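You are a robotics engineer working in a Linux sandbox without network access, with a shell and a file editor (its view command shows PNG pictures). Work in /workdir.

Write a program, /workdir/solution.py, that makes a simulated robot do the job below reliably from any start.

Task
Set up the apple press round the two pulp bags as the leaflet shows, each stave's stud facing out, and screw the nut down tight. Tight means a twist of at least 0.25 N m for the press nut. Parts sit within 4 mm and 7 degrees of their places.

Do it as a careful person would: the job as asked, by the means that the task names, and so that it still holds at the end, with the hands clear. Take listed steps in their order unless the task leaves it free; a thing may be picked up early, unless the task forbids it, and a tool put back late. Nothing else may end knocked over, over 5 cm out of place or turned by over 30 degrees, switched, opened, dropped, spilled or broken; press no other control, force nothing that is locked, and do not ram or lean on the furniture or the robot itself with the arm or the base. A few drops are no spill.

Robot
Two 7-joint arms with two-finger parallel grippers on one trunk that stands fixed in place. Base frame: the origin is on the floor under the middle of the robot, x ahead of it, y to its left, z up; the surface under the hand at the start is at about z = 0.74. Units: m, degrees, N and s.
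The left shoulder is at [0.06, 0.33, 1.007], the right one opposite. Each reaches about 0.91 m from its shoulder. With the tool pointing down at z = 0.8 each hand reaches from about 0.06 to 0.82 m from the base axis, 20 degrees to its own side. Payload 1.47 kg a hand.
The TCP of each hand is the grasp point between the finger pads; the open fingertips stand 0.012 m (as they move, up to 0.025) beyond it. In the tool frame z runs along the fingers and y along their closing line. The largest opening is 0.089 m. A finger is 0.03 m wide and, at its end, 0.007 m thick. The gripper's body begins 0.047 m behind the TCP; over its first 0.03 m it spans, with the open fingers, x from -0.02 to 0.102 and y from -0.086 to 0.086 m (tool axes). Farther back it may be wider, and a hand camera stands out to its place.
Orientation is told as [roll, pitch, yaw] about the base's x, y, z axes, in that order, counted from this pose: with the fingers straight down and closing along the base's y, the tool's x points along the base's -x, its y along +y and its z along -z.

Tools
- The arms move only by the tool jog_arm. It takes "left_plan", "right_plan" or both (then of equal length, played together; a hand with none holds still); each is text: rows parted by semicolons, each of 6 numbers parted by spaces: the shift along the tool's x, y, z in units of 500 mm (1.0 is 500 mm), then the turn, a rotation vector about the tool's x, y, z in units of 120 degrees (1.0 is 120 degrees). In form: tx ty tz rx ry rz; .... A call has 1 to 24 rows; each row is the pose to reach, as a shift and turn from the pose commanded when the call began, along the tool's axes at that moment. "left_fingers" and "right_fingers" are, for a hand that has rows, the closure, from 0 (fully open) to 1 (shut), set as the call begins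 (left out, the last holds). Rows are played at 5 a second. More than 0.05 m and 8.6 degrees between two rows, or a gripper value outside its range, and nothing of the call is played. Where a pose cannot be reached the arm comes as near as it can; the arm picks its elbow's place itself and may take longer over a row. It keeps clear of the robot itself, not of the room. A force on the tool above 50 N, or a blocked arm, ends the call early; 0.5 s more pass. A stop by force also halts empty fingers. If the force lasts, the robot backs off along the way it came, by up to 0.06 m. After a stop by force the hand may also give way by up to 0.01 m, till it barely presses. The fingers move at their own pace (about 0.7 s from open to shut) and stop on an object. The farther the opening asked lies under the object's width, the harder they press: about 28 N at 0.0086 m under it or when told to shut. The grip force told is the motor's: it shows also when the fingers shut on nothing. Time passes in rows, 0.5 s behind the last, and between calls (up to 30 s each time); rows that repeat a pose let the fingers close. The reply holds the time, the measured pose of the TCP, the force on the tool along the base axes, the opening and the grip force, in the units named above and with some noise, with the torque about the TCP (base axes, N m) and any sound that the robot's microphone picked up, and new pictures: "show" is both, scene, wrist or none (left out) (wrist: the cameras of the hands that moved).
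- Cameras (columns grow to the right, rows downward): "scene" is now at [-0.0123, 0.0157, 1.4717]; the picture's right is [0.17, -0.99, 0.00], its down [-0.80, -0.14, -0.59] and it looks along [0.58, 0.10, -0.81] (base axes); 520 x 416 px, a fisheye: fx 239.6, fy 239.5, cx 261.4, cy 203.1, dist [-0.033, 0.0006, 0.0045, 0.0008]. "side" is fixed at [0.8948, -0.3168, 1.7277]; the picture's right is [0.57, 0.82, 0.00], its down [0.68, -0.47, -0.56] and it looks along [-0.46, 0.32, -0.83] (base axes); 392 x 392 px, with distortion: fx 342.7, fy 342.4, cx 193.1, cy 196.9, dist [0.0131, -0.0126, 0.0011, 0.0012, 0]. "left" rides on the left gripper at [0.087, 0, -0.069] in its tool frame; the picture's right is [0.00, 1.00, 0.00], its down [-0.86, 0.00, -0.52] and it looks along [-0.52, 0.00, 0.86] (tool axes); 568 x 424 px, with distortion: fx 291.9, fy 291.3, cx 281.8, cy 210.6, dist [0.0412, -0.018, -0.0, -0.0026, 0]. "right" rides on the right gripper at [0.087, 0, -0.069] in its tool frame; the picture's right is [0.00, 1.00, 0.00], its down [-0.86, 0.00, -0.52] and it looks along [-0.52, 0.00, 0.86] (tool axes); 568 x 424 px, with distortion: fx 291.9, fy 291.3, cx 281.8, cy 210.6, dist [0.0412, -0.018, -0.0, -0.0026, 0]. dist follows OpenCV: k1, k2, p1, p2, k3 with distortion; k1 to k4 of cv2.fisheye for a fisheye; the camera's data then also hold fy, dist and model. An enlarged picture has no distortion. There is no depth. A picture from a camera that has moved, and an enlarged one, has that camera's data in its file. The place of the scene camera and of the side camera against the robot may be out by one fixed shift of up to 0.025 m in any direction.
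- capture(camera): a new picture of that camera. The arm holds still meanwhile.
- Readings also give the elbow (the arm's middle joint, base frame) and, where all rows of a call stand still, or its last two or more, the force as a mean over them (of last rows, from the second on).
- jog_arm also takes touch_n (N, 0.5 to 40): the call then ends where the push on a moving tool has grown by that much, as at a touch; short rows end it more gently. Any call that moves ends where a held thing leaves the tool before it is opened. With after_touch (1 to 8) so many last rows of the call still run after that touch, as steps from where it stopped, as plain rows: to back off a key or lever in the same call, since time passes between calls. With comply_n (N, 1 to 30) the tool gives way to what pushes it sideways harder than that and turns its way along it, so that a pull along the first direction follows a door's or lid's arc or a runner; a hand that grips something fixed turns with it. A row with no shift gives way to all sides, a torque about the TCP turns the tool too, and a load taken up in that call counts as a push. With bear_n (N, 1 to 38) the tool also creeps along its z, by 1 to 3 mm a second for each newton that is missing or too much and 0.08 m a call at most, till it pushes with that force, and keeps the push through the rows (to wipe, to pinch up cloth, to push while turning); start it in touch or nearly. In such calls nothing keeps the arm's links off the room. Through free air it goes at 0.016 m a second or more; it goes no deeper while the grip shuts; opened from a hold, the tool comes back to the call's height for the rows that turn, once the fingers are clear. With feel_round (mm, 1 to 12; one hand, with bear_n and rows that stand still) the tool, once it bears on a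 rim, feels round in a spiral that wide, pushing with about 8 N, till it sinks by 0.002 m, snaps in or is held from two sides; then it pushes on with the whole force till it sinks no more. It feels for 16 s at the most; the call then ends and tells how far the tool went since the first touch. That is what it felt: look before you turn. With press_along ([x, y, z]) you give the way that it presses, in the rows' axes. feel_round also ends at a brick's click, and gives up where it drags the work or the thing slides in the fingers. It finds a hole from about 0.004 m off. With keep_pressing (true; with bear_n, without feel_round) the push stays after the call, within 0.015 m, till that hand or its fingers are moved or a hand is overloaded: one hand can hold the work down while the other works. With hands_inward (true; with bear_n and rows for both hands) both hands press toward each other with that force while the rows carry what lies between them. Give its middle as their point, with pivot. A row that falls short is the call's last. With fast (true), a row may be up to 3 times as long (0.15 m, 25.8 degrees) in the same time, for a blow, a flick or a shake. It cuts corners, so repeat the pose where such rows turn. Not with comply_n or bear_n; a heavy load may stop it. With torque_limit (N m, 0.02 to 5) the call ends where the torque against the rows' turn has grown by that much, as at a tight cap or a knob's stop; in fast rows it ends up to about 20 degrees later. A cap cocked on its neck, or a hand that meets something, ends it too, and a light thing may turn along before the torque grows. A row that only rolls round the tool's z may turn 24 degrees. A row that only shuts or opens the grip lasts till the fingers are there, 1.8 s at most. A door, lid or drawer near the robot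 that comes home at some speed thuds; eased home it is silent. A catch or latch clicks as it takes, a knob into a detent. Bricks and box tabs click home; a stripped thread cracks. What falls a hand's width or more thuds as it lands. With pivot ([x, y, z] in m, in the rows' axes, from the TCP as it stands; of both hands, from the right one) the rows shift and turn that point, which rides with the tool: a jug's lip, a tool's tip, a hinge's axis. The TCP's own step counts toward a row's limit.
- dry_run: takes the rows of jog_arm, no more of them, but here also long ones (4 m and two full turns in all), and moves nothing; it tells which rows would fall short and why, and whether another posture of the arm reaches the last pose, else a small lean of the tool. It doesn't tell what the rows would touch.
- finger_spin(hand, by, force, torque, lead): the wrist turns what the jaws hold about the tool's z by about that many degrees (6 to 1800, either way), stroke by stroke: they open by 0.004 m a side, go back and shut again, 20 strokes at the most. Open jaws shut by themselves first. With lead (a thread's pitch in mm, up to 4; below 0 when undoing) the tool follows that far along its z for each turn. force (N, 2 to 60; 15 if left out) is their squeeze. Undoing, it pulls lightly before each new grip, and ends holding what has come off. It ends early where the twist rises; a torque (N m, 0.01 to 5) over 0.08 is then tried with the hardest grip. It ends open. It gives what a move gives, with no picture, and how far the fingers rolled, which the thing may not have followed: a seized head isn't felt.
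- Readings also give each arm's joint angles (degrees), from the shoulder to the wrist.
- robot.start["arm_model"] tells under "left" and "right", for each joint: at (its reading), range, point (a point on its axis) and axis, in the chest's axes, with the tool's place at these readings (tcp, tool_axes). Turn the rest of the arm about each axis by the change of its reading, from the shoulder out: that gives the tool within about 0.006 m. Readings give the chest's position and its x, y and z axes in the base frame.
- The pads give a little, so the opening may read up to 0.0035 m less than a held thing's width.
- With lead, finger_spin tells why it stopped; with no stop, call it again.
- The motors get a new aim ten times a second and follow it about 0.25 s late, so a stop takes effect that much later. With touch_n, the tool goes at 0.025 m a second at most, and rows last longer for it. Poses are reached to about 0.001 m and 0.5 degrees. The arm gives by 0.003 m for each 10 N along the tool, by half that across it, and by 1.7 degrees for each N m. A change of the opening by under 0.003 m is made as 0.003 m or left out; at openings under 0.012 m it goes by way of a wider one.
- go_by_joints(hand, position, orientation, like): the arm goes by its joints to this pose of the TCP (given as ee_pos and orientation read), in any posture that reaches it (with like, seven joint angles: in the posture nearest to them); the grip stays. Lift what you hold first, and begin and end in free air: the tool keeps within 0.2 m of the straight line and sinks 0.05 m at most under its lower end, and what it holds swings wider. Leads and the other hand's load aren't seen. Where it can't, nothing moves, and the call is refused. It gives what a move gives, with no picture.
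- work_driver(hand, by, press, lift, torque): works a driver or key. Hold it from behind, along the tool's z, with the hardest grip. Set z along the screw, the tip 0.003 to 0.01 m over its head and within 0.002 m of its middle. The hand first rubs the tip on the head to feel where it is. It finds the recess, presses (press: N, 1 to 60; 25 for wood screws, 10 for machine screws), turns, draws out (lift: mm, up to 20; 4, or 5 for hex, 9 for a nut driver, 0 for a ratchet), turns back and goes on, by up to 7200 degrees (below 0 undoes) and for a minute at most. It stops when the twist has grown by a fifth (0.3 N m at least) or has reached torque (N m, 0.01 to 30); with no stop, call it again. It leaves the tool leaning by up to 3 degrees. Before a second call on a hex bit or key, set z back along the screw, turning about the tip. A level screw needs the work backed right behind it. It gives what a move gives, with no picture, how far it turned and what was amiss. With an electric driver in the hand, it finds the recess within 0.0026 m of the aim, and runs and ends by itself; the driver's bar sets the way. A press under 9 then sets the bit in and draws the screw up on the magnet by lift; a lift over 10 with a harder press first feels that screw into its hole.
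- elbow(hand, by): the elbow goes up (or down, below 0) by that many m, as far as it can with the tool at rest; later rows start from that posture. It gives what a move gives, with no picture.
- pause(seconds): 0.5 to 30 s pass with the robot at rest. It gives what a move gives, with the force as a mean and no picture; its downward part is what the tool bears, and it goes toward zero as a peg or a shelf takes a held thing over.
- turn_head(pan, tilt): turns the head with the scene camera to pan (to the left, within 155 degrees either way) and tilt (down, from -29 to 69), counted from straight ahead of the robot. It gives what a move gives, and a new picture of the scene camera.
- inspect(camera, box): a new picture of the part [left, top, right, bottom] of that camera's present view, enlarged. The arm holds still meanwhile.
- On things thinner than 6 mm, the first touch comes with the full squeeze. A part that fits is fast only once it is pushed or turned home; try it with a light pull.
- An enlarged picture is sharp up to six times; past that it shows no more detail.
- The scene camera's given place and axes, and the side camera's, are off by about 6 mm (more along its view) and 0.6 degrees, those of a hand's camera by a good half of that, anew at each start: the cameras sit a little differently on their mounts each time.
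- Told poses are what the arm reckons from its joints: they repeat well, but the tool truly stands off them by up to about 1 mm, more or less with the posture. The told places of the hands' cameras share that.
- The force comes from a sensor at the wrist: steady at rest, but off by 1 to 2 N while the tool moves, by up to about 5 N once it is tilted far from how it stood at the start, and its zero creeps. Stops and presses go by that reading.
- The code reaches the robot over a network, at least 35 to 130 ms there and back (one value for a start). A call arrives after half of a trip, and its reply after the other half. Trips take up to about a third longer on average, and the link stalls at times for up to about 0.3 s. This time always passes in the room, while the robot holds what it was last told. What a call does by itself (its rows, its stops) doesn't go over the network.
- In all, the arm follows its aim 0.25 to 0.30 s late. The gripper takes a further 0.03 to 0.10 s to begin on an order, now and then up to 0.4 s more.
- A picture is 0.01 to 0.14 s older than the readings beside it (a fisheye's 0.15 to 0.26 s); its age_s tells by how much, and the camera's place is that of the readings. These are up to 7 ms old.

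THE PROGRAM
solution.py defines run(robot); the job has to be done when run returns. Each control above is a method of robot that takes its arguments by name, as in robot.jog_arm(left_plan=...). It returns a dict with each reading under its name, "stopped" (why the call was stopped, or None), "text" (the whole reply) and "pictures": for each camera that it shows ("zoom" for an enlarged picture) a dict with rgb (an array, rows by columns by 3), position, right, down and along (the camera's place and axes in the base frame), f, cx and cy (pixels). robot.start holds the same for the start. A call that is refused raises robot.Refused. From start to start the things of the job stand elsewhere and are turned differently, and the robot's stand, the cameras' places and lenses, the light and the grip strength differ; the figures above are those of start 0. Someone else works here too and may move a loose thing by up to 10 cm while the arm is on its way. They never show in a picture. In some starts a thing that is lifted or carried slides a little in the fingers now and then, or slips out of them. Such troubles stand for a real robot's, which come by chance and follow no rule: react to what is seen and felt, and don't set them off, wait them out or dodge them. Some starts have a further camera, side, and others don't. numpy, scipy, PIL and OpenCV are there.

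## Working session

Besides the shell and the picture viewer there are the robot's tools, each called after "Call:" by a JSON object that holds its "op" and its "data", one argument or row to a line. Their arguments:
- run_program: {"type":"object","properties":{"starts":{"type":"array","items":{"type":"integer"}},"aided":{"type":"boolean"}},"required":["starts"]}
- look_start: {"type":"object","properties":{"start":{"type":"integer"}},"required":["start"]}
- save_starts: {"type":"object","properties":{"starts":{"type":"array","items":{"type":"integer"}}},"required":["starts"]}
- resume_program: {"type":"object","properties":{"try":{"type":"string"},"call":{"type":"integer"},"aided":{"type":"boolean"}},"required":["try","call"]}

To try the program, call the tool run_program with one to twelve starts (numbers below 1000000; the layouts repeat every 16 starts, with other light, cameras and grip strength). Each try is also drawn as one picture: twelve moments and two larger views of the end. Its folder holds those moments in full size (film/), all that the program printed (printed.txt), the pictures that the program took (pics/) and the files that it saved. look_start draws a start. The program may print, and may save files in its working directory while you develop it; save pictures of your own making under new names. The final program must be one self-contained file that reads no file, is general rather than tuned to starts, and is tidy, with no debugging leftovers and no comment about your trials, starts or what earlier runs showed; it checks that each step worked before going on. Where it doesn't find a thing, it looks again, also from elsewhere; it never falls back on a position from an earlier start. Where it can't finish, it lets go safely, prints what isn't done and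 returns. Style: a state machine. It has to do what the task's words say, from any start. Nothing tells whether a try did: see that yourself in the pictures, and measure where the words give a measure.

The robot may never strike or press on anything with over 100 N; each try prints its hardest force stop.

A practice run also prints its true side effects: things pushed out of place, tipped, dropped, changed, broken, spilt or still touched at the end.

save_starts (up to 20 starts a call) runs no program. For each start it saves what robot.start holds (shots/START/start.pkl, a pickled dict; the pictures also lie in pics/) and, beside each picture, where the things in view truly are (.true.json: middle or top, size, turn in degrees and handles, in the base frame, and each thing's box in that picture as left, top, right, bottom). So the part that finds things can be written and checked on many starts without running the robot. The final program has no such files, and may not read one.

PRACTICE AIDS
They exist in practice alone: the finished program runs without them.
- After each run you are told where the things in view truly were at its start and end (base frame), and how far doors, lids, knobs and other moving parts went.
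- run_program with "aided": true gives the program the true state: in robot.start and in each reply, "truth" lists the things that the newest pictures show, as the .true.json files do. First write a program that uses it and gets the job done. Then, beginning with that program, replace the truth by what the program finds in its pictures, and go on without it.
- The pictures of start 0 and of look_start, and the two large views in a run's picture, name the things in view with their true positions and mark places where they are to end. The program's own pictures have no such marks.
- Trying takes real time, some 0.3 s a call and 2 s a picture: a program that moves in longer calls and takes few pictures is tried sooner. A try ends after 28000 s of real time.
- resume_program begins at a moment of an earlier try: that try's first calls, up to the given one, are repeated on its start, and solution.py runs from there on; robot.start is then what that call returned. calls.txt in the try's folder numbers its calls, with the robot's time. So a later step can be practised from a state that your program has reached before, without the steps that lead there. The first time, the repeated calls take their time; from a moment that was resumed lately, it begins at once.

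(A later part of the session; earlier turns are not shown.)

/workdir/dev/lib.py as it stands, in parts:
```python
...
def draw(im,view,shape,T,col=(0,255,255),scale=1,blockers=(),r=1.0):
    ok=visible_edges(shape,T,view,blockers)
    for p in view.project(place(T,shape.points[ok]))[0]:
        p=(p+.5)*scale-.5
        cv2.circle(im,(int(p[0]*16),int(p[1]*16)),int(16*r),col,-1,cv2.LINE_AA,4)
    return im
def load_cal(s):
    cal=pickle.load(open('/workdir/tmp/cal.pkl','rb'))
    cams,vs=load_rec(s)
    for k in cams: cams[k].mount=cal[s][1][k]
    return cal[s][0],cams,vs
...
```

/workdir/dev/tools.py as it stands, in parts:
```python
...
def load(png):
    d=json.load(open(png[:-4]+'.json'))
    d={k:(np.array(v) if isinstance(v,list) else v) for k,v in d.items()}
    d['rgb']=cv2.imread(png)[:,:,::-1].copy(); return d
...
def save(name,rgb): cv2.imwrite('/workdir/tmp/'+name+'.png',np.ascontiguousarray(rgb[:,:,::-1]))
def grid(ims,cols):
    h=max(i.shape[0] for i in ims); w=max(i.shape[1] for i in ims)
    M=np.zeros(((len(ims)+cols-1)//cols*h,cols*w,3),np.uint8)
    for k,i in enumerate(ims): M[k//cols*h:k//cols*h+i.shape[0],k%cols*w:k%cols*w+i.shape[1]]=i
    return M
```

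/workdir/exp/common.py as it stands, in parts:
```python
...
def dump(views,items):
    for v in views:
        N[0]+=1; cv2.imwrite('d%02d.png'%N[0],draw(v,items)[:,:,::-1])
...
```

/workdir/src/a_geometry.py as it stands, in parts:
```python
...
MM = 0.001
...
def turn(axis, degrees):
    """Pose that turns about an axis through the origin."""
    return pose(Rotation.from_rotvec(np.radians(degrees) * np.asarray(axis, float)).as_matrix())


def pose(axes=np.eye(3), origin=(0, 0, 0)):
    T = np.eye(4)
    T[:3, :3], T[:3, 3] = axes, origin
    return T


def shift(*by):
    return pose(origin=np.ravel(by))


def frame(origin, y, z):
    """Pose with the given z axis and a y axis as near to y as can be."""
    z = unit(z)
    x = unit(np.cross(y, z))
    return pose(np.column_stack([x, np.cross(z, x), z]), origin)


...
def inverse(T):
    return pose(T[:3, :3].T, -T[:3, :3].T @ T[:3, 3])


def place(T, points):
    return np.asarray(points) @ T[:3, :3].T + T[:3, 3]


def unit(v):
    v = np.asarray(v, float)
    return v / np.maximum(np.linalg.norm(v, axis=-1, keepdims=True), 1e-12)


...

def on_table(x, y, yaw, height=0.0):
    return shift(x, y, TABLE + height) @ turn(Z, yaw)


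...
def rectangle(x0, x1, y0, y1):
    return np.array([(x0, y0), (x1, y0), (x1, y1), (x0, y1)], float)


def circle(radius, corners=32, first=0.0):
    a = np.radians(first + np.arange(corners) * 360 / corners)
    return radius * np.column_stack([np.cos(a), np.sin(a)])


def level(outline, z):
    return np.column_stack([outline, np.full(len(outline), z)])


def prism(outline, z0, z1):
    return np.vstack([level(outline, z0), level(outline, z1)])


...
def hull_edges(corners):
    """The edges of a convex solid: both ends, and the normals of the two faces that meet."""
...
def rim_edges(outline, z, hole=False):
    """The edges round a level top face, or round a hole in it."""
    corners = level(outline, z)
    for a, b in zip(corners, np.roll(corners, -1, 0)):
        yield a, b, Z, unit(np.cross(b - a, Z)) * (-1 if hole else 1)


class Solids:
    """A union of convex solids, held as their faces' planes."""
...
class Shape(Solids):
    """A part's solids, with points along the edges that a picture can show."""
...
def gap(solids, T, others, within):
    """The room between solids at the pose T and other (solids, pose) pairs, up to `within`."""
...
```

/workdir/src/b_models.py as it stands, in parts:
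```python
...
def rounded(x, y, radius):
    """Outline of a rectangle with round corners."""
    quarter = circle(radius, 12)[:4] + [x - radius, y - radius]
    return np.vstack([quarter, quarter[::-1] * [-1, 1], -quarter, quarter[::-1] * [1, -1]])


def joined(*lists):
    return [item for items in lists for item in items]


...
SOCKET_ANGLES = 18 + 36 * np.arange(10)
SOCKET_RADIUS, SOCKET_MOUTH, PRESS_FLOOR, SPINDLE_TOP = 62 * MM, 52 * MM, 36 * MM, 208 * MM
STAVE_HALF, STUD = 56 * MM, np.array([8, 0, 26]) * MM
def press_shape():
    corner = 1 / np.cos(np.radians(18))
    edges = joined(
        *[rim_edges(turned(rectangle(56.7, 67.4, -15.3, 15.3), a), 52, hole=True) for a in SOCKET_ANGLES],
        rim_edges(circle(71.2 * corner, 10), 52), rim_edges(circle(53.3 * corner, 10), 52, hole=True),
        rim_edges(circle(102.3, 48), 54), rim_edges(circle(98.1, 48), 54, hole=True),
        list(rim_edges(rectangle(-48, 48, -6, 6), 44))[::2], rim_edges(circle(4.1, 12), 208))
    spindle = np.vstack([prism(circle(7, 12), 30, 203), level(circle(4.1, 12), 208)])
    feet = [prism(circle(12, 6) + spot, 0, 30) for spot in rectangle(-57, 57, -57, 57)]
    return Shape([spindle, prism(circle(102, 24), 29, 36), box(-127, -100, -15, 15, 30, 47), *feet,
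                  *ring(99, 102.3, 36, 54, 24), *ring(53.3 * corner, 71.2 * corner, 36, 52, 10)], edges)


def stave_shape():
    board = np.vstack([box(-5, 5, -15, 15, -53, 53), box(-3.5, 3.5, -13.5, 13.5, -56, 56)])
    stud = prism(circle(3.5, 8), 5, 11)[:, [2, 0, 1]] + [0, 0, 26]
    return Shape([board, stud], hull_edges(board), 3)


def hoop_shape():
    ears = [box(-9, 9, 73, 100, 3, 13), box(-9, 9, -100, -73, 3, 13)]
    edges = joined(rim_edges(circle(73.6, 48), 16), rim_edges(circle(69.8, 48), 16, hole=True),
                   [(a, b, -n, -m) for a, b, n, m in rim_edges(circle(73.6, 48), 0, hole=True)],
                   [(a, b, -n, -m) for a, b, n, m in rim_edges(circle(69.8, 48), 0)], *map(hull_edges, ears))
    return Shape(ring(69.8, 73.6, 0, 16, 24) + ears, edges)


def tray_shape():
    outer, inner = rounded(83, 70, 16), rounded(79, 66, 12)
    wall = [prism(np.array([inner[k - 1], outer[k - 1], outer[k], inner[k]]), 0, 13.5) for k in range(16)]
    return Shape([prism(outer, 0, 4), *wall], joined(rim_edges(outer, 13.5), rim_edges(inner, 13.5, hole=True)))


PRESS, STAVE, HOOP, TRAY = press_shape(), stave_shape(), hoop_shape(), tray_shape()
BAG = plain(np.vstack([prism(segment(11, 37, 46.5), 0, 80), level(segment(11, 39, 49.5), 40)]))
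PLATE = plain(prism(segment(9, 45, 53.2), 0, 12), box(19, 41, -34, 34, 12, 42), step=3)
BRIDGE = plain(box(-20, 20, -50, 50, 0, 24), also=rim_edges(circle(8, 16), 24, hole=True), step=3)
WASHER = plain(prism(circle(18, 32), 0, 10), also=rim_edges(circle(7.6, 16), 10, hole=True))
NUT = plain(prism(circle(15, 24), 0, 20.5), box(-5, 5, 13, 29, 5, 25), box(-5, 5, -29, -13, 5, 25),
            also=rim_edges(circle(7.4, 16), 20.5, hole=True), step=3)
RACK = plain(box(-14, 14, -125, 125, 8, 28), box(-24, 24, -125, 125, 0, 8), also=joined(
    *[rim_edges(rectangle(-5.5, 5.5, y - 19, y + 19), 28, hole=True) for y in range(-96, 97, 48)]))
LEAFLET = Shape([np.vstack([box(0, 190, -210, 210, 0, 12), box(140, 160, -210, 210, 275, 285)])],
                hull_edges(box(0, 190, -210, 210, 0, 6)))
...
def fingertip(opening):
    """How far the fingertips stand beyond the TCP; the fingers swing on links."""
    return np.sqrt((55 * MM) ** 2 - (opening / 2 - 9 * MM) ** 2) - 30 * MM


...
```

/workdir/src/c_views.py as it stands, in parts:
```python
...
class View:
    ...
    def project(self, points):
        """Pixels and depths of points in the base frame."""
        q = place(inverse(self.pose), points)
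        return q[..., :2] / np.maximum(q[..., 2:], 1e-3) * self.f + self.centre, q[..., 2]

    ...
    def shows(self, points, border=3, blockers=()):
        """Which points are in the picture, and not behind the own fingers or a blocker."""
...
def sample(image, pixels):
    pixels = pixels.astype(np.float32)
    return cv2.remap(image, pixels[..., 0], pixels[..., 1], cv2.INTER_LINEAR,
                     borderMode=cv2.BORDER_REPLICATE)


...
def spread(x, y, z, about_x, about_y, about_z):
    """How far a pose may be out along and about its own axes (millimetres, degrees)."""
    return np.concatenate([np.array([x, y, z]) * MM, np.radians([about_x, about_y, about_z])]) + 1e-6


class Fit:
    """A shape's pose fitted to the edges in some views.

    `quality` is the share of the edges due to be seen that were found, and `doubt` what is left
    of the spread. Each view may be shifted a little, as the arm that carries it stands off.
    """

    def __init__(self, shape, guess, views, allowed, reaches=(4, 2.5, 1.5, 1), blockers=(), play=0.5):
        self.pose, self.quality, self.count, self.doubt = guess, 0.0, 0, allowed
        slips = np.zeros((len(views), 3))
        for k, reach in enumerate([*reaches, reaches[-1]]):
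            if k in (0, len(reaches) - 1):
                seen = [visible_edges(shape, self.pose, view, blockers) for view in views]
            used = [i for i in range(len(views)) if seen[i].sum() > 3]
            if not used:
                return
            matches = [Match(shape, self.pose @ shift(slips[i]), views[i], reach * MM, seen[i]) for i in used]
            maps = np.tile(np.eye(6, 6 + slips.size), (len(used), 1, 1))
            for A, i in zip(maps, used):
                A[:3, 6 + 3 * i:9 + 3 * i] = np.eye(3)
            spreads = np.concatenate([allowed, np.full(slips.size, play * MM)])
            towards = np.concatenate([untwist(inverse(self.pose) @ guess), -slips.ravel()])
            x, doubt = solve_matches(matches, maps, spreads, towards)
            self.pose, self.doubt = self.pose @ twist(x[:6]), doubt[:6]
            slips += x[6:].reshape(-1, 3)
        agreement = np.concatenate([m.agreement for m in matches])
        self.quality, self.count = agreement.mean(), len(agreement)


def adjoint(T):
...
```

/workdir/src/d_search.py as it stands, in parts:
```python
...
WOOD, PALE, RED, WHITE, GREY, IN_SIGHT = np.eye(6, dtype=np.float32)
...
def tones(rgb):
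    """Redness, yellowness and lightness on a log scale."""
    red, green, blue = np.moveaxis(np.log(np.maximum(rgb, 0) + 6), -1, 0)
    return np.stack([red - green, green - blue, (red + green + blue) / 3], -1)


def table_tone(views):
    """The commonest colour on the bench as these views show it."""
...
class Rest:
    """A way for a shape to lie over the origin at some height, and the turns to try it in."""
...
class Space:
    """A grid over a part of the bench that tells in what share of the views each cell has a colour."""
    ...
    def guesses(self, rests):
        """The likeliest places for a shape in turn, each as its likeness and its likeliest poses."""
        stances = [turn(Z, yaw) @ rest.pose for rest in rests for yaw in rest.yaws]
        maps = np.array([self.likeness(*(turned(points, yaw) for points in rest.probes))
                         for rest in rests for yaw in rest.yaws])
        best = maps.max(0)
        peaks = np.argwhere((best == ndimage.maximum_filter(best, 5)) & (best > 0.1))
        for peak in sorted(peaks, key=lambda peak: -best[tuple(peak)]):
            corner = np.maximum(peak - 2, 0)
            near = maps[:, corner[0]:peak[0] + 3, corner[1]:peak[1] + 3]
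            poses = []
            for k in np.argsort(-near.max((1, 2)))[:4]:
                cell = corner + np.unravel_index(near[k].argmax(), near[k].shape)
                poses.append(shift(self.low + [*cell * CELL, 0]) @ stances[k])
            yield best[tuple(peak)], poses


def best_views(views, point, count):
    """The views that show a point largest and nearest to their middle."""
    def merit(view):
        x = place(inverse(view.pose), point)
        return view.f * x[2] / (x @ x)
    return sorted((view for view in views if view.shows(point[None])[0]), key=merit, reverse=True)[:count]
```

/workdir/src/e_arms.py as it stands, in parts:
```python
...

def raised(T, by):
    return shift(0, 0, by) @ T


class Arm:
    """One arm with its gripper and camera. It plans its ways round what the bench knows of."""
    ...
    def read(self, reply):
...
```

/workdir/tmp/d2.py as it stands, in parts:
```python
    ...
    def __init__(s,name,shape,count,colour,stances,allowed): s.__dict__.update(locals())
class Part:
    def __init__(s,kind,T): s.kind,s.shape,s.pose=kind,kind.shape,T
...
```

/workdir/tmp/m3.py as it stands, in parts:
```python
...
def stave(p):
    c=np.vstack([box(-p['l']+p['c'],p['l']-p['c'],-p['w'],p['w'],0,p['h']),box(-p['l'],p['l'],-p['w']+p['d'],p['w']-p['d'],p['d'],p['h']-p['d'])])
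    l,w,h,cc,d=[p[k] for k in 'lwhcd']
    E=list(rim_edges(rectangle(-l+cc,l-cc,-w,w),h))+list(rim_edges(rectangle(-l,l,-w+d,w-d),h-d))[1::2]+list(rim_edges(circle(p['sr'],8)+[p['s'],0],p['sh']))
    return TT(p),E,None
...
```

```bash
cd /workdir && git init -q 2>/dev/null; mv src/e_arms.py src/g_arms.py && python3 - <<'EOF'
s=open('src/b_models.py').read()
s=s.replace('''    return Shape([prism(outer, 0, 4), *wall], joined(rim_edges(outer, 13.5), rim_edges(inner, 13.5, hole=True)))''',
'''    return Shape([prism(outer, 0, 4), *wall], rim_edges(rounded(81, 68, 16), 13.5))''')
s=s.replace('''        list(rim_edges(rectangle(-48, 48, -6, 6), 44))[::2], rim_edges(circle(4.1, 12), 208))''',
'''        list(rim_edges(rectangle(-48, 48, -6, 6), 44))[::2], rim_edges(rectangle(-127, -104, -15, 15), 47),
        rim_edges(circle(4.1, 12), 208))''')
s=s.replace("    return Shape([board, stud], hull_edges(board), 3)\n","    return Shape([board, stud], hull_edges(board), 3), Solids([board])\n")
s=s.replace("PRESS, STAVE, HOOP, TRAY = press_shape(), stave_shape(), hoop_shape(), tray_shape()","PRESS, (STAVE, BOARD), HOOP, TRAY = press_shape(), stave_shape(), hoop_shape(), tray_shape()")
open('src/b_models.py','w').write(s)
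s=open('src/c_views.py').read()
s=s.replace('''        self.pose, self.quality, self.count, self.doubt = guess, 0.0, 0, allowed
''','''        self.pose, self.quality, self.worst, self.count, self.doubt = guess, 0.0, 0.0, 0, allowed
''').replace('''        self.quality, self.count = agreement.mean(), len(agreement)
''','''        self.quality, self.count = agreement.mean(), len(agreement)
        self.worst = min(m.agreement.mean() for m in matches if len(m.agreement) >= self.count / len(matches) / 2)
''').replace('''`quality` is the share of the edges due to be seen that were found, and `doubt` what is left
    of the spread. Each view''','''`quality` is the share of the edges due to be seen that were found, `worst` that share in the worst
    view, and `doubt` what is left of the spread. Each view''')
open('src/c_views.py','w').write(s)
s=open('src/d_search.py').read()
s=s.replace('''        """The likeliest places for a shape in turn, each as its likeness and its likeliest poses."""''','''        """The likeliest places for a shape in turn, each as its likeness and its poses, the best first."""''')
s=s.replace("for k in np.argsort(-near.max((1, 2)))[:4]:","for k in np.argsort(-near.max((1, 2)))[:12]:")
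s=s.replace("(best > 0.1))","(best > 0.05))")
open('src/d_search.py','w').write(s)
EOF
cat > src/e_kinds.py <<'EOF'


# ---------------------------------------------------------------- the kinds of things

class Grasp:
    """A way to hold a part, from where the fingertips' middle goes (millimetres, in the part's frame).

    The fingers may stop short of that by up to `short`; `cost` tells how much other grasps are preferred.
    """

    def __init__(self, tip, closing, way, width, short, cost):
        self.width, self.short, self.cost = width * MM, short * MM, cost
        self.pose = frame(np.multiply(tip, MM), closing, way) @ shift(0, 0, -fingertip(self.width))


def grasps(tip, closing, way, width, lean=0, short=0, cost=0.0):
    """A grasp that leans about its closing line, with the hand either way round."""
    way = turn(closing, lean)[:3, :3] @ way
    return [Grasp(tip, side * closing, way, width, short, cost + abs(lean) / 60) for side in (1, -1)]


def stave_grasps():
    """By the top end's faces, as a stave is set in, and by the edges or faces wherever else."""
    setting = joined(*[grasps((0, -np.sign(lean) * aside, 56 - depth), X, -Z, 10, lean, cost=(18 - depth) / 20)
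                       for lean in (21, -21, 28, -28, 36, -36) for depth, aside in ((18, 5), (14, 4), (11, 3))])
    flat = joined(*[grasps((face * (6.5 - abs(lean) / 5), 0, z), Y, face * X, 30, lean, 6, abs(z + 4) / 25)
                    for face in (1, -1) for z in (-4, 4, -12, 12, -22, 22, -34, 34, -46, 46)
                    for lean in (0, 14, -14, 28, -28)])
    on_edge = joined(*[grasps((0, edge * 8, z), X, edge * Y, 10, lean, 6, 0.3)
                       for edge in (1, -1) for z in (-4, -22, -40) for lean in (0, 25, -25)])
    steep = joined(*[grasps((0, 0, z), Y, face * X, 30, lean, 0, 0.2 + abs(z + 8) / 25)
                     for face in (1, -1) for z in (-8, -24, -40, 30) for lean in (45, -45, 65, -65)])
    return setting, flat + on_edge + steep


def bag_grasps():
    return joined(*[grasps((30, side * aside, 56), X, -Z, 38, -side * lean, cost=(aside - 24) / 10)
                    for side in (1, -1) for aside in (24, 26) for lean in (10, 22)])


def hoop_grasps():
    return joined(*[grasps((0, side * 91, 1.5 + abs(lean) / 4), X, -Z, 18, lean, 2)
                    for side in (1, -1) for lean in (0, 15, -15)])


def plate_grasps():
    across = [grasps((30, side * aside, z), X, -Z, 22, -side * lean, cost=(z - 20) / 20)
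              for side in (1, -1) for aside in (24, 28) for lean in (15, 25) for z in (22, 28, 33)]
    along = [grasps((x, 0, z), Y, -Z, 68, lean, cost=(z - 20) / 20)
             for x in (22, 26, 30) for lean in (0, 12, 24) for z in (20, 26, 32)]
    return joined(*across, *along)


def bridge_grasps():
    return joined(*[grasps((0, y, 7 + abs(lean) / 5), X, -Z, 40, lean, 6, abs(y) / 30)
                    for y in (0, 20, -20, 36, -36) for lean in (0, 20, -20)])


def washer_grasps():
    return joined(*[grasps((0, 0, 1.3), turn(Z, a)[:3, 0], -Z, 36, short=2) for a in range(0, 180, 20)])


def nut_grasps():
    return grasps((0, 0, 4), X, -Z, 30, short=6) + grasps((0, 0, 6), Y, -Z, 58, short=4, cost=1.0)


def turns(step, span=360):
    return [turn(Z, a) for a in range(0, span, step)]


class Kind:
    """What all parts of one kind have in common.

    `rests` are the ways they may lie, `sure` is the quality of a fit that leaves no doubt, and
    `lookalikes` are small changes of pose that a fit may have missed. `seats` lists their places on the
    press, each in all its turns, to be entered straight down from `entry` above.
    """

    def __init__(self, name, shape, count, colour, rests, sure=0.6, lookalikes=(), seats=(), entry=0,
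                 setting=(), other=(), slack=(4.5, 3, 2)):
        self.name, self.shape, self.count, self.colour, self.rests = name, shape, count, colour, rests
        self.sure, self.lookalikes, self.seats, self.entry = sure, lookalikes, seats, entry * MM
        self.setting, self.grasps, self.slack = setting, [*setting, *other], np.multiply(slack, MM)


def seats_at(height, *groups):
    return [[raised(T, height * MM) for T in group] for group in groups]


STAVE_RESTS = [Rest(BOARD, 180, 7.5, turn(Y, 90), height * MM) for height in (3, 16)] + [
    Rest(BOARD, 360, 7.5 if slope < 40 else 15, turn(Y, 90 - slope), 2 * MM) for slope in (10, 20, 32, 48, 70)] + [
    Rest(BOARD, 180, 15), Rest(BOARD, 180, 7.5, turn(X, 90))]
STAVE_TWINS = [np.eye(4), turn(X, 180), turn(Y, 180), turn(Z, 180)]
HALVES = [turn(Z, 90)], [turn(Z, -90)]

BASES = Kind('press base', PRESS, 1, RED, [Rest(PRESS, 360, 12)], lookalikes=turns(36))
LEAFLETS = Kind('leaflet', LEAFLET, 1, WHITE, [Rest(LEAFLET, 360, 5)], 0.3)
RACKS = Kind('rack', RACK, 2, PALE + 0.7 * WOOD, [Rest(RACK, 180, 4)],
             lookalikes=[shift(0, y * MM, 0) for y in (-48, -20, -10, 10, 20, 48)])
TRAYS = Kind('tray', TRAY, 1, WHITE, [Rest(TRAY, 180, 6)], 0.5)
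BAGS = Kind('bag', BAG, 2, PALE + 0.8 * WOOD, [Rest(BAG, 360, 8, height=2 * MM)], 0.5,
            [shift(x * MM, 0, 0) @ T for x in (-8, 8) for T in turns(360)] + [shift(0.058, 0, 0) @ turn(Z, 180)],
            seats_at(36, *HALVES), 22, bag_grasps(), slack=(6, 4))
STAVES = Kind('stave', STAVE, 10, WOOD, STAVE_RESTS, 0.62,
              [shift(0, 0, z * MM) for z in (-18, -9, 9, 18)] + [shift(x * MM, 0, 0) for x in (-9, 9)]
              + [turn(Z, a) for a in (-25, 25, 90)],
              seats_at(92, *[[turn(Z, a) @ shift(SOCKET_RADIUS, 0, 0)] for a in SOCKET_ANGLES]), 24, *stave_grasps())
HOOPS = Kind('hoop', HOOP, 1, GREY, [Rest(HOOP, 180, 6)], 0.55, turns(10, 180), seats_at(121.5, turns(180)), 35,
             hoop_grasps())
PLATES = Kind('half plate', PLATE, 2, WOOD, [Rest(PLATE, 360, 10)], 0.6, [shift(0.06, 0, 0) @ turn(Z, 180)],
              seats_at(116, *HALVES), 40, plate_grasps())
BRIDGES = Kind('bridge', BRIDGE, 1, PALE + 0.5 * WOOD, [Rest(BRIDGE, 180, 7.5)], 0.6, (),
               seats_at(158, turns(180)), 58, bridge_grasps())
WASHERS = Kind('washer', WASHER, 1, WHITE, [Rest(WASHER, 1, 1)], 0.55, (), seats_at(182, turns(30)), 34, washer_grasps())
NUTS = Kind('nut', NUT, 1, RED, [Rest(NUT, 180, 12)], 0.55, turns(30, 180), seats_at(203, turns(30)), 14, nut_grasps())
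KINDS = BASES, LEAFLETS, RACKS, BAGS, TRAYS, BRIDGES, HOOPS, WASHERS, NUTS, PLATES, STAVES

# The leaflet's steps: a kind of part, and the seats to fill with it.
STEPS = [(BAGS, (0, 1)), (STAVES, range(5)), (STAVES, range(5, 10)), (HOOPS, (0,)), (PLATES, (0, 1)),
         (BRIDGES, (0,)), (WASHERS, (0,)), (NUTS, (0,))]
EOF
cat > src/f_bench.py <<'EOF'


# ---------------------------------------------------------------- what is known of the bench

class Part:
    """A thing on the bench, in a hand or in its seat."""

    def __init__(self, kind, T):
        self.kind, self.shape, self.pose = kind, kind.shape, T
        self.seat, self.stud_seen = None, False

    @property
    def middle(self):
        return place(self.pose, self.shape.middle)

    @property
    def body(self):
        return self.shape, self.pose


def stud_mark(T, view, blockers):
    """How much the spot for a stave's stud differs from the face round it; None if it is out of sight."""
    sight = unit(place(inverse(T), view.pose[:3, 3]) - STUD)
    face = np.vstack([[(5, y, z) for y in (-10, 0, 10) for z in (8, 44)], [(5, y, 26) for y in (-12, 12)]]) * MM
    stud = STUD + np.vstack([level(circle(2.5, 8), x)[:, [2, 0, 1]] for x in (-2, 0.5, 3)]) * MM
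    if sight[0] < 0.4 or not view.shows(place(T, stud), 3, blockers).all():
        return None
    face = face[view.shows(place(T, face), 3, blockers)]
    if len(face) < 4:
        return None
    round_it, on_it = (tones(sample(view.smooth, view.project(place(T, p))[0][None])[0]) for p in (face, stud))
    return np.linalg.norm((on_it[:, None] - round_it) * [2, 2, 1], axis=2).min(1).mean()


def find_stud(stave, views, blockers):
    """Turns a stave's pose so that its stud is where the views show it, or else where it is likeliest."""
    twins = [stave.pose @ twin for twin in STAVE_TWINS]
    marks = [[mark for view in views if (mark := stud_mark(T, view, blockers)) is not None] for T in twins]
    marks = np.array([np.median(found) if found else np.nan for found in marks])
    strongest, second = np.sort(np.nan_to_num(marks))[:-3:-1]
    if strongest > max(STUD_CONTRAST, 2 * second):
        stave.pose, stave.stud_seen = twins[np.nanargmax(marks)], True
    elif not stave.stud_seen:
        odds = [4 * T[2, 2] - T[2, 0] - 9 * (mark < STUD_CONTRAST) for T, mark in zip(twins, marks)]
        stave.pose = twins[np.argmax(odds)]
    return marks  # DEV


class Bench:
    """The parts found so far."""

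    def __init__(self):
        self.parts = []

    @property
    def press(self):
        return next(iter(self.of(BASES)), None)

    def of(self, kind):
        return [part for part in self.parts if part.kind is kind]

    def loose(self, kind):
        return [part for part in self.of(kind) if part.seat is None]

    def missing(self, kind):
        return kind.count - len(self.of(kind))

    def bodies(self, *spare):
        return [part.body for part in self.parts if part not in spare]

    def move_press(self, T):
        """Takes a new pose for the press, and for all that sits on it."""
        change = T @ inverse(self.press.pose)
        for part in self.parts:
            if part.seat is not None or part.kind is BASES:
                part.pose = change @ part.pose

    def fit(self, kind, guesses, views, spare=(), blockers=()):
        """The best fit of a resting part from any of the guesses, tried against its lookalikes."""
        views = best_views(views, place(guesses[0], kind.shape.middle), 6) or views
        allowed = spread(8, 6, 6, 6, 10, 12) if kind is STAVES else spread(6, 6, 1, 0.3, 0.3, 8)
        blockers = self.bodies(*spare) + list(blockers)

        def best(poses):
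            fits = [Fit(kind.shape, T, views, allowed, (6, 4, 2.5, 1.5), blockers) for T in poses]
            return max(fits, key=lambda fit: fit.quality * fit.count / (fit.count + 20))
        fit = best(guesses)
        if fit.quality > 0.6 * kind.sure and kind.lookalikes:
            fit = best([fit.pose] + [fit.pose @ change for change in kind.lookalikes])
        return fit

    def search(self, kind, views, low, high, effort):
        """Adds what the views show of the missing parts of a kind. More effort tries more, and asks less."""
        guesses = Space(views, low, high, kind.colour, self.parts).guesses(kind.rests)
        found = []
        for likeness, poses in itertools.islice(guesses, 2 * self.missing(kind) + 1 + 6 * effort):
            if effort or all(gap(kind.shape, poses[0], [(kind.shape, T)], MM) > -6 * MM
                             for quality, T in found if quality > kind.sure + 0.15):
                fit = self.fit(kind, poses[:3 + 4 * effort], views)
                found.append((fit.quality, fit.pose))
        for quality, T in sorted(found, key=lambda item: -item[0]):
            free = gap(BOARD if kind is STAVES else kind.shape, T, self.bodies(), MM) > -4 * MM
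            if self.missing(kind) and free and quality > kind.sure - 0.05 * effort:
                self.parts.append(Part(kind, T))
                self.parts[-1].quality = quality  # DEV
                if kind is STAVES:
                    find_stud(self.parts[-1], views, self.bodies(self.parts[-1]))

    def survey(self, views):
        """Finds all that is not on the press anew."""
        self.parts = [part for part in self.parts if part.kind is BASES or part.seat is not None]
        middle = self.press.pose[:2, 3]
        for effort in range(3):
            for kind in KINDS:
                if self.missing(kind):
                    self.search(kind, views, middle - [0.34, 0.7], middle + [0.4, 0.7], effort)
EOF
python3 - <<'EOF'
s=open('/workdir/src/g_arms.py').read()
s=s.replace('''def raised(T, by):
    return shift(0, 0, by) @ T


''','')
open('/workdir/src/g_arms.py','w').write(s)
s=open('/workdir/src/a_geometry.py').read()
s=s.replace('''def on_table(''','''def raised(T, by):
    return shift(0, 0, by) @ T


def on_table(''')
open('/workdir/src/a_geometry.py','w').write(s)
s=open('/workdir/src/f_bench.py').read()
s=s.replace('''class Part:''','''STUD_CONTRAST = 0.12


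class Part:''',1)
open('/workdir/src/f_bench.py','w').write(s)
EOF
cat > tmp/d3.py <<'EOF'
import sys; sys.path.insert(0,'/workdir/dev')
from lib import *
lab=pickle.load(open('tmp/lab.pkl','rb'))
NM={'bag':'pulp bag','hoop':'press hoop','bridge':'bridge block','press base':'press'}
for s in map(int,sys.argv[1:]):
    P,cams,vs=load_cal(s); sv=[v for v in vs if v.tag=='survey']
    for c in cams.values(): c.table_tone=table_tone([v for v in sv if v.camera is c])
    b=Bench(); t=time.time()
    b.search(BASES,sv,(.3,-.4),(.8,.4),0); b.survey(sv)
    print('==',s,'%.0fs'%(time.time()-t),end=' ')
    for k in KINDS:
        out=[]
        for p in b.of(k):
            m=k.shape.middle*(k is not STAVES); tr=[T for nm,T in lab[s] if nm==NM.get(k.name,k.name)]
            e=min([np.linalg.norm(place(T,m)-place(p.pose,m)) for T in tr] or [0])
            out.append('%.2f%s%s'%(p.quality,'s'*p.stud_seen,'E%.0f'%(e*1000) if e>.0025 else ''))
        print(k.name[:5],*out,'MISSING'*b.missing(k),end='| ')
    print()
    pickle.dump([(p.kind.name,p.pose) for p in b.parts],open(f'tmp/det{s}.pkl','wb'))
EOF
export OMP_NUM_THREADS=1; (python3 tmp/d3.py 16 17 18 19 20 21 22 23 > tmp/o1 2>&1 & python3 tmp/d3.py 24 25 26 27 28 29 30 31 > tmp/o2 2>&1; wait); cat tmp/o1 tmp/o2
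```

```text
== 16 26s press 0.93 | leafl MISSING| rack 0.82 0.79 | bag 0.80 0.84 | tray 0.95 | bridg 0.88 | hoop 0.72 | washe 0.87 | nut 0.73 | half  0.85 0.85 | stave 0.94 0.93s 0.90 0.89 0.88 0.84 0.83s 0.82 0.82 0.78 | 
== 17 22s press 0.91 | leafl 0.25 | rack 0.84 0.83 | bag 0.78 0.75 | tray 0.75 | bridg 0.82 | hoop 0.72 | washe 0.88 | nut 0.76 | half  0.86 0.83 | stave 0.89 0.88 0.87 0.84 0.83 0.82 0.80 0.80 0.78 0.77 | 
== 18 33s press 0.85 | leafl MISSING| rack 0.78 0.73 | bag 0.78 0.79 | tray 0.52 | bridg 0.84 | hoop 0.65 | washe 0.79 | nut 0.71 | half  0.87 0.77 | stave 0.88 0.87 0.84s 0.77 0.76 0.76 0.76 0.75 0.74 0.72E4 | 
== 19 25s press 0.75 | leafl MISSING| rack 0.76 0.75 | bag 0.62 0.69 | tray 0.54 | bridg 0.67 | hoop 0.69 | washe 0.74 | nut 0.69 | half  0.79 0.73 | stave 0.79E6 0.79 0.78 0.77 0.77s 0.77 0.75 0.75 0.74E4 0.72 | 
== 20 30s press 0.68E9 | leafl MISSING| rack 0.83 0.78 | bag 0.74 0.79 | tray 0.72 | bridg 0.85 | hoop 0.70 | washe 0.78 | nut 0.66 | half  0.81 0.70 | stave 0.89 0.88E4 0.85E4 0.84s 0.82 0.80 0.74 0.73E5 0.73 0.72 | 
== 21 29s press 0.92 | leafl MISSING| rack 0.84 0.80 | bag 0.73 0.81 | tray 0.59 | bridg 0.86 | hoop 0.76 | washe 0.82 | nut 0.73 | half  0.85 0.85 | stave 0.86 0.85 0.83 0.83 0.82 0.82 0.80 0.80 0.80 0.76 | 
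== 22 21s press 0.66E24 | leafl MISSING| rack 0.84 0.81 | bag 0.71 0.67 | tray 0.80 | bridg 0.81 | hoop 0.66 | washe 0.81 | nut 0.72 | half  0.84 0.80 | stave 0.90 0.86 0.85 0.84 0.83 0.78 0.78 0.78 0.75 0.73 | 
== 23 22s press 0.92E25 | leafl MISSING| rack 0.82 0.73 | bag 0.73 0.82 | tray 0.89 | bridg 0.89 | hoop 0.81 | washe 0.87 | nut 0.78 | half  0.90 0.84 | stave 0.92 0.91 0.88 0.86 0.86 0.84 0.80 0.77s 0.74 0.73E5 | 
== 24 30s press 0.87E26 | leafl MISSING| rack 0.77 0.73 | bag 0.65 0.76E3 | tray 0.76 | bridg 0.80E3 | hoop 0.72 | washe 0.79 | nut 0.71 | half  0.83 0.69 | stave 0.92s 0.88 0.81 0.78 0.70E4 0.69E5 0.67E4 0.67E3 0.64E3 0.77E40 | 
== 25 24s press 0.93E25 | leafl MISSING| rack 0.85 0.84 | bag 0.83 0.77 | tray 0.91 | bridg 0.90 | hoop 0.77 | washe MISSING| nut 0.77 | half  0.90 0.90 | stave 0.91 0.91 0.90 0.87 0.87 0.86 0.85 0.83 0.81 0.79 | 
== 26 36s press 0.92 | leafl MISSING| rack 0.79 0.79 | bag 0.76 0.75 | tray 0.92 | bridg 0.86 | hoop 0.73 | washe 0.78 | nut 0.76 | half  0.83 0.83 | stave 0.92 0.86 0.85 0.84 0.83 0.82 0.79 0.77 0.77 0.75 | 
== 27 22s press 0.91E25 | leafl MISSING| rack 0.84 0.84 | bag 0.73 0.81 | tray 0.79 | bridg 0.92 | hoop 0.70 | washe 0.85 | nut 0.75 | half  0.83 0.86 | stave 0.92 0.89 0.86 0.86 0.84 0.83 0.82 0.81 0.81 0.79 | 
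== 28 29s press 0.68E23 | leafl MISSING| rack 0.77 0.67 | bag 0.77 0.77 | tray 0.80 | bridg 0.82 | hoop 0.71 | washe 0.82 | nut 0.74 | half  0.78 0.81 | stave 0.84 0.82 0.82 0.78s 0.78E6 0.78 0.77s 0.76 0.69E4 0.88s | 
== 29 30s press 0.90 | leafl MISSING| rack 0.81 0.81 | bag 0.78 0.75 | tray 0.82 | bridg 0.84 | hoop MISSING| washe 0.82 | nut 0.77 | half  0.88 0.83 | stave 0.89E4 0.87 0.84 0.84 0.83 0.83 0.82 0.81 0.79 0.77 | 
== 30 38s press 0.92 | leafl 0.22 | rack 0.82 0.81 | bag 0.76 0.77 | tray 0.94 | bridg 0.80 | hoop 0.73 | washe 0.82 | nut 0.77 | half  0.86 0.86 | stave 0.86s 0.86 0.84 0.83 0.83 0.82 0.82 0.80 0.79 0.79 | 
== 31 20s press 0.83E25 | leafl MISSING| rack 0.81 0.79 | bag 0.80 0.77 | tray 0.69 | bridg 0.81 | hoop 0.66 | washe 0.83 | nut 0.68 | half  0.82 0.79 | stave 0.82E6 0.80 0.80 0.79 0.78 0.78 0.76s 0.75E12 0.73E114 0.73E82 | 
```

```bash
cd /workdir && cat > tmp/v4.py <<'EOF'
import sys; sys.path.insert(0,'/workdir/dev')
from lib import *
KN={k.name:k for k in KINDS}
ims=[]
for a in sys.argv[1:]:
    s,k=map(int,a.split(':'))
    P,cams,vs=load_cal(s); v=[v for v in vs if v.tag=='survey'][k]
    im=cv2.resize(v.rgb,None,fx=1.5,fy=1.5,interpolation=cv2.INTER_CUBIC)
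    for n,T in pickle.load(open(f'tmp/det{s}.pkl','rb')): draw(im,v,KN[n].shape,T,scale=1.5,r=.7)
    ims.append(im[:450])
save('a',grid(ims,2))
EOF
python3 tmp/v4.py 24:0 24:1 31:2 31:4 29:3 31:8
```

```text
(no output)
```

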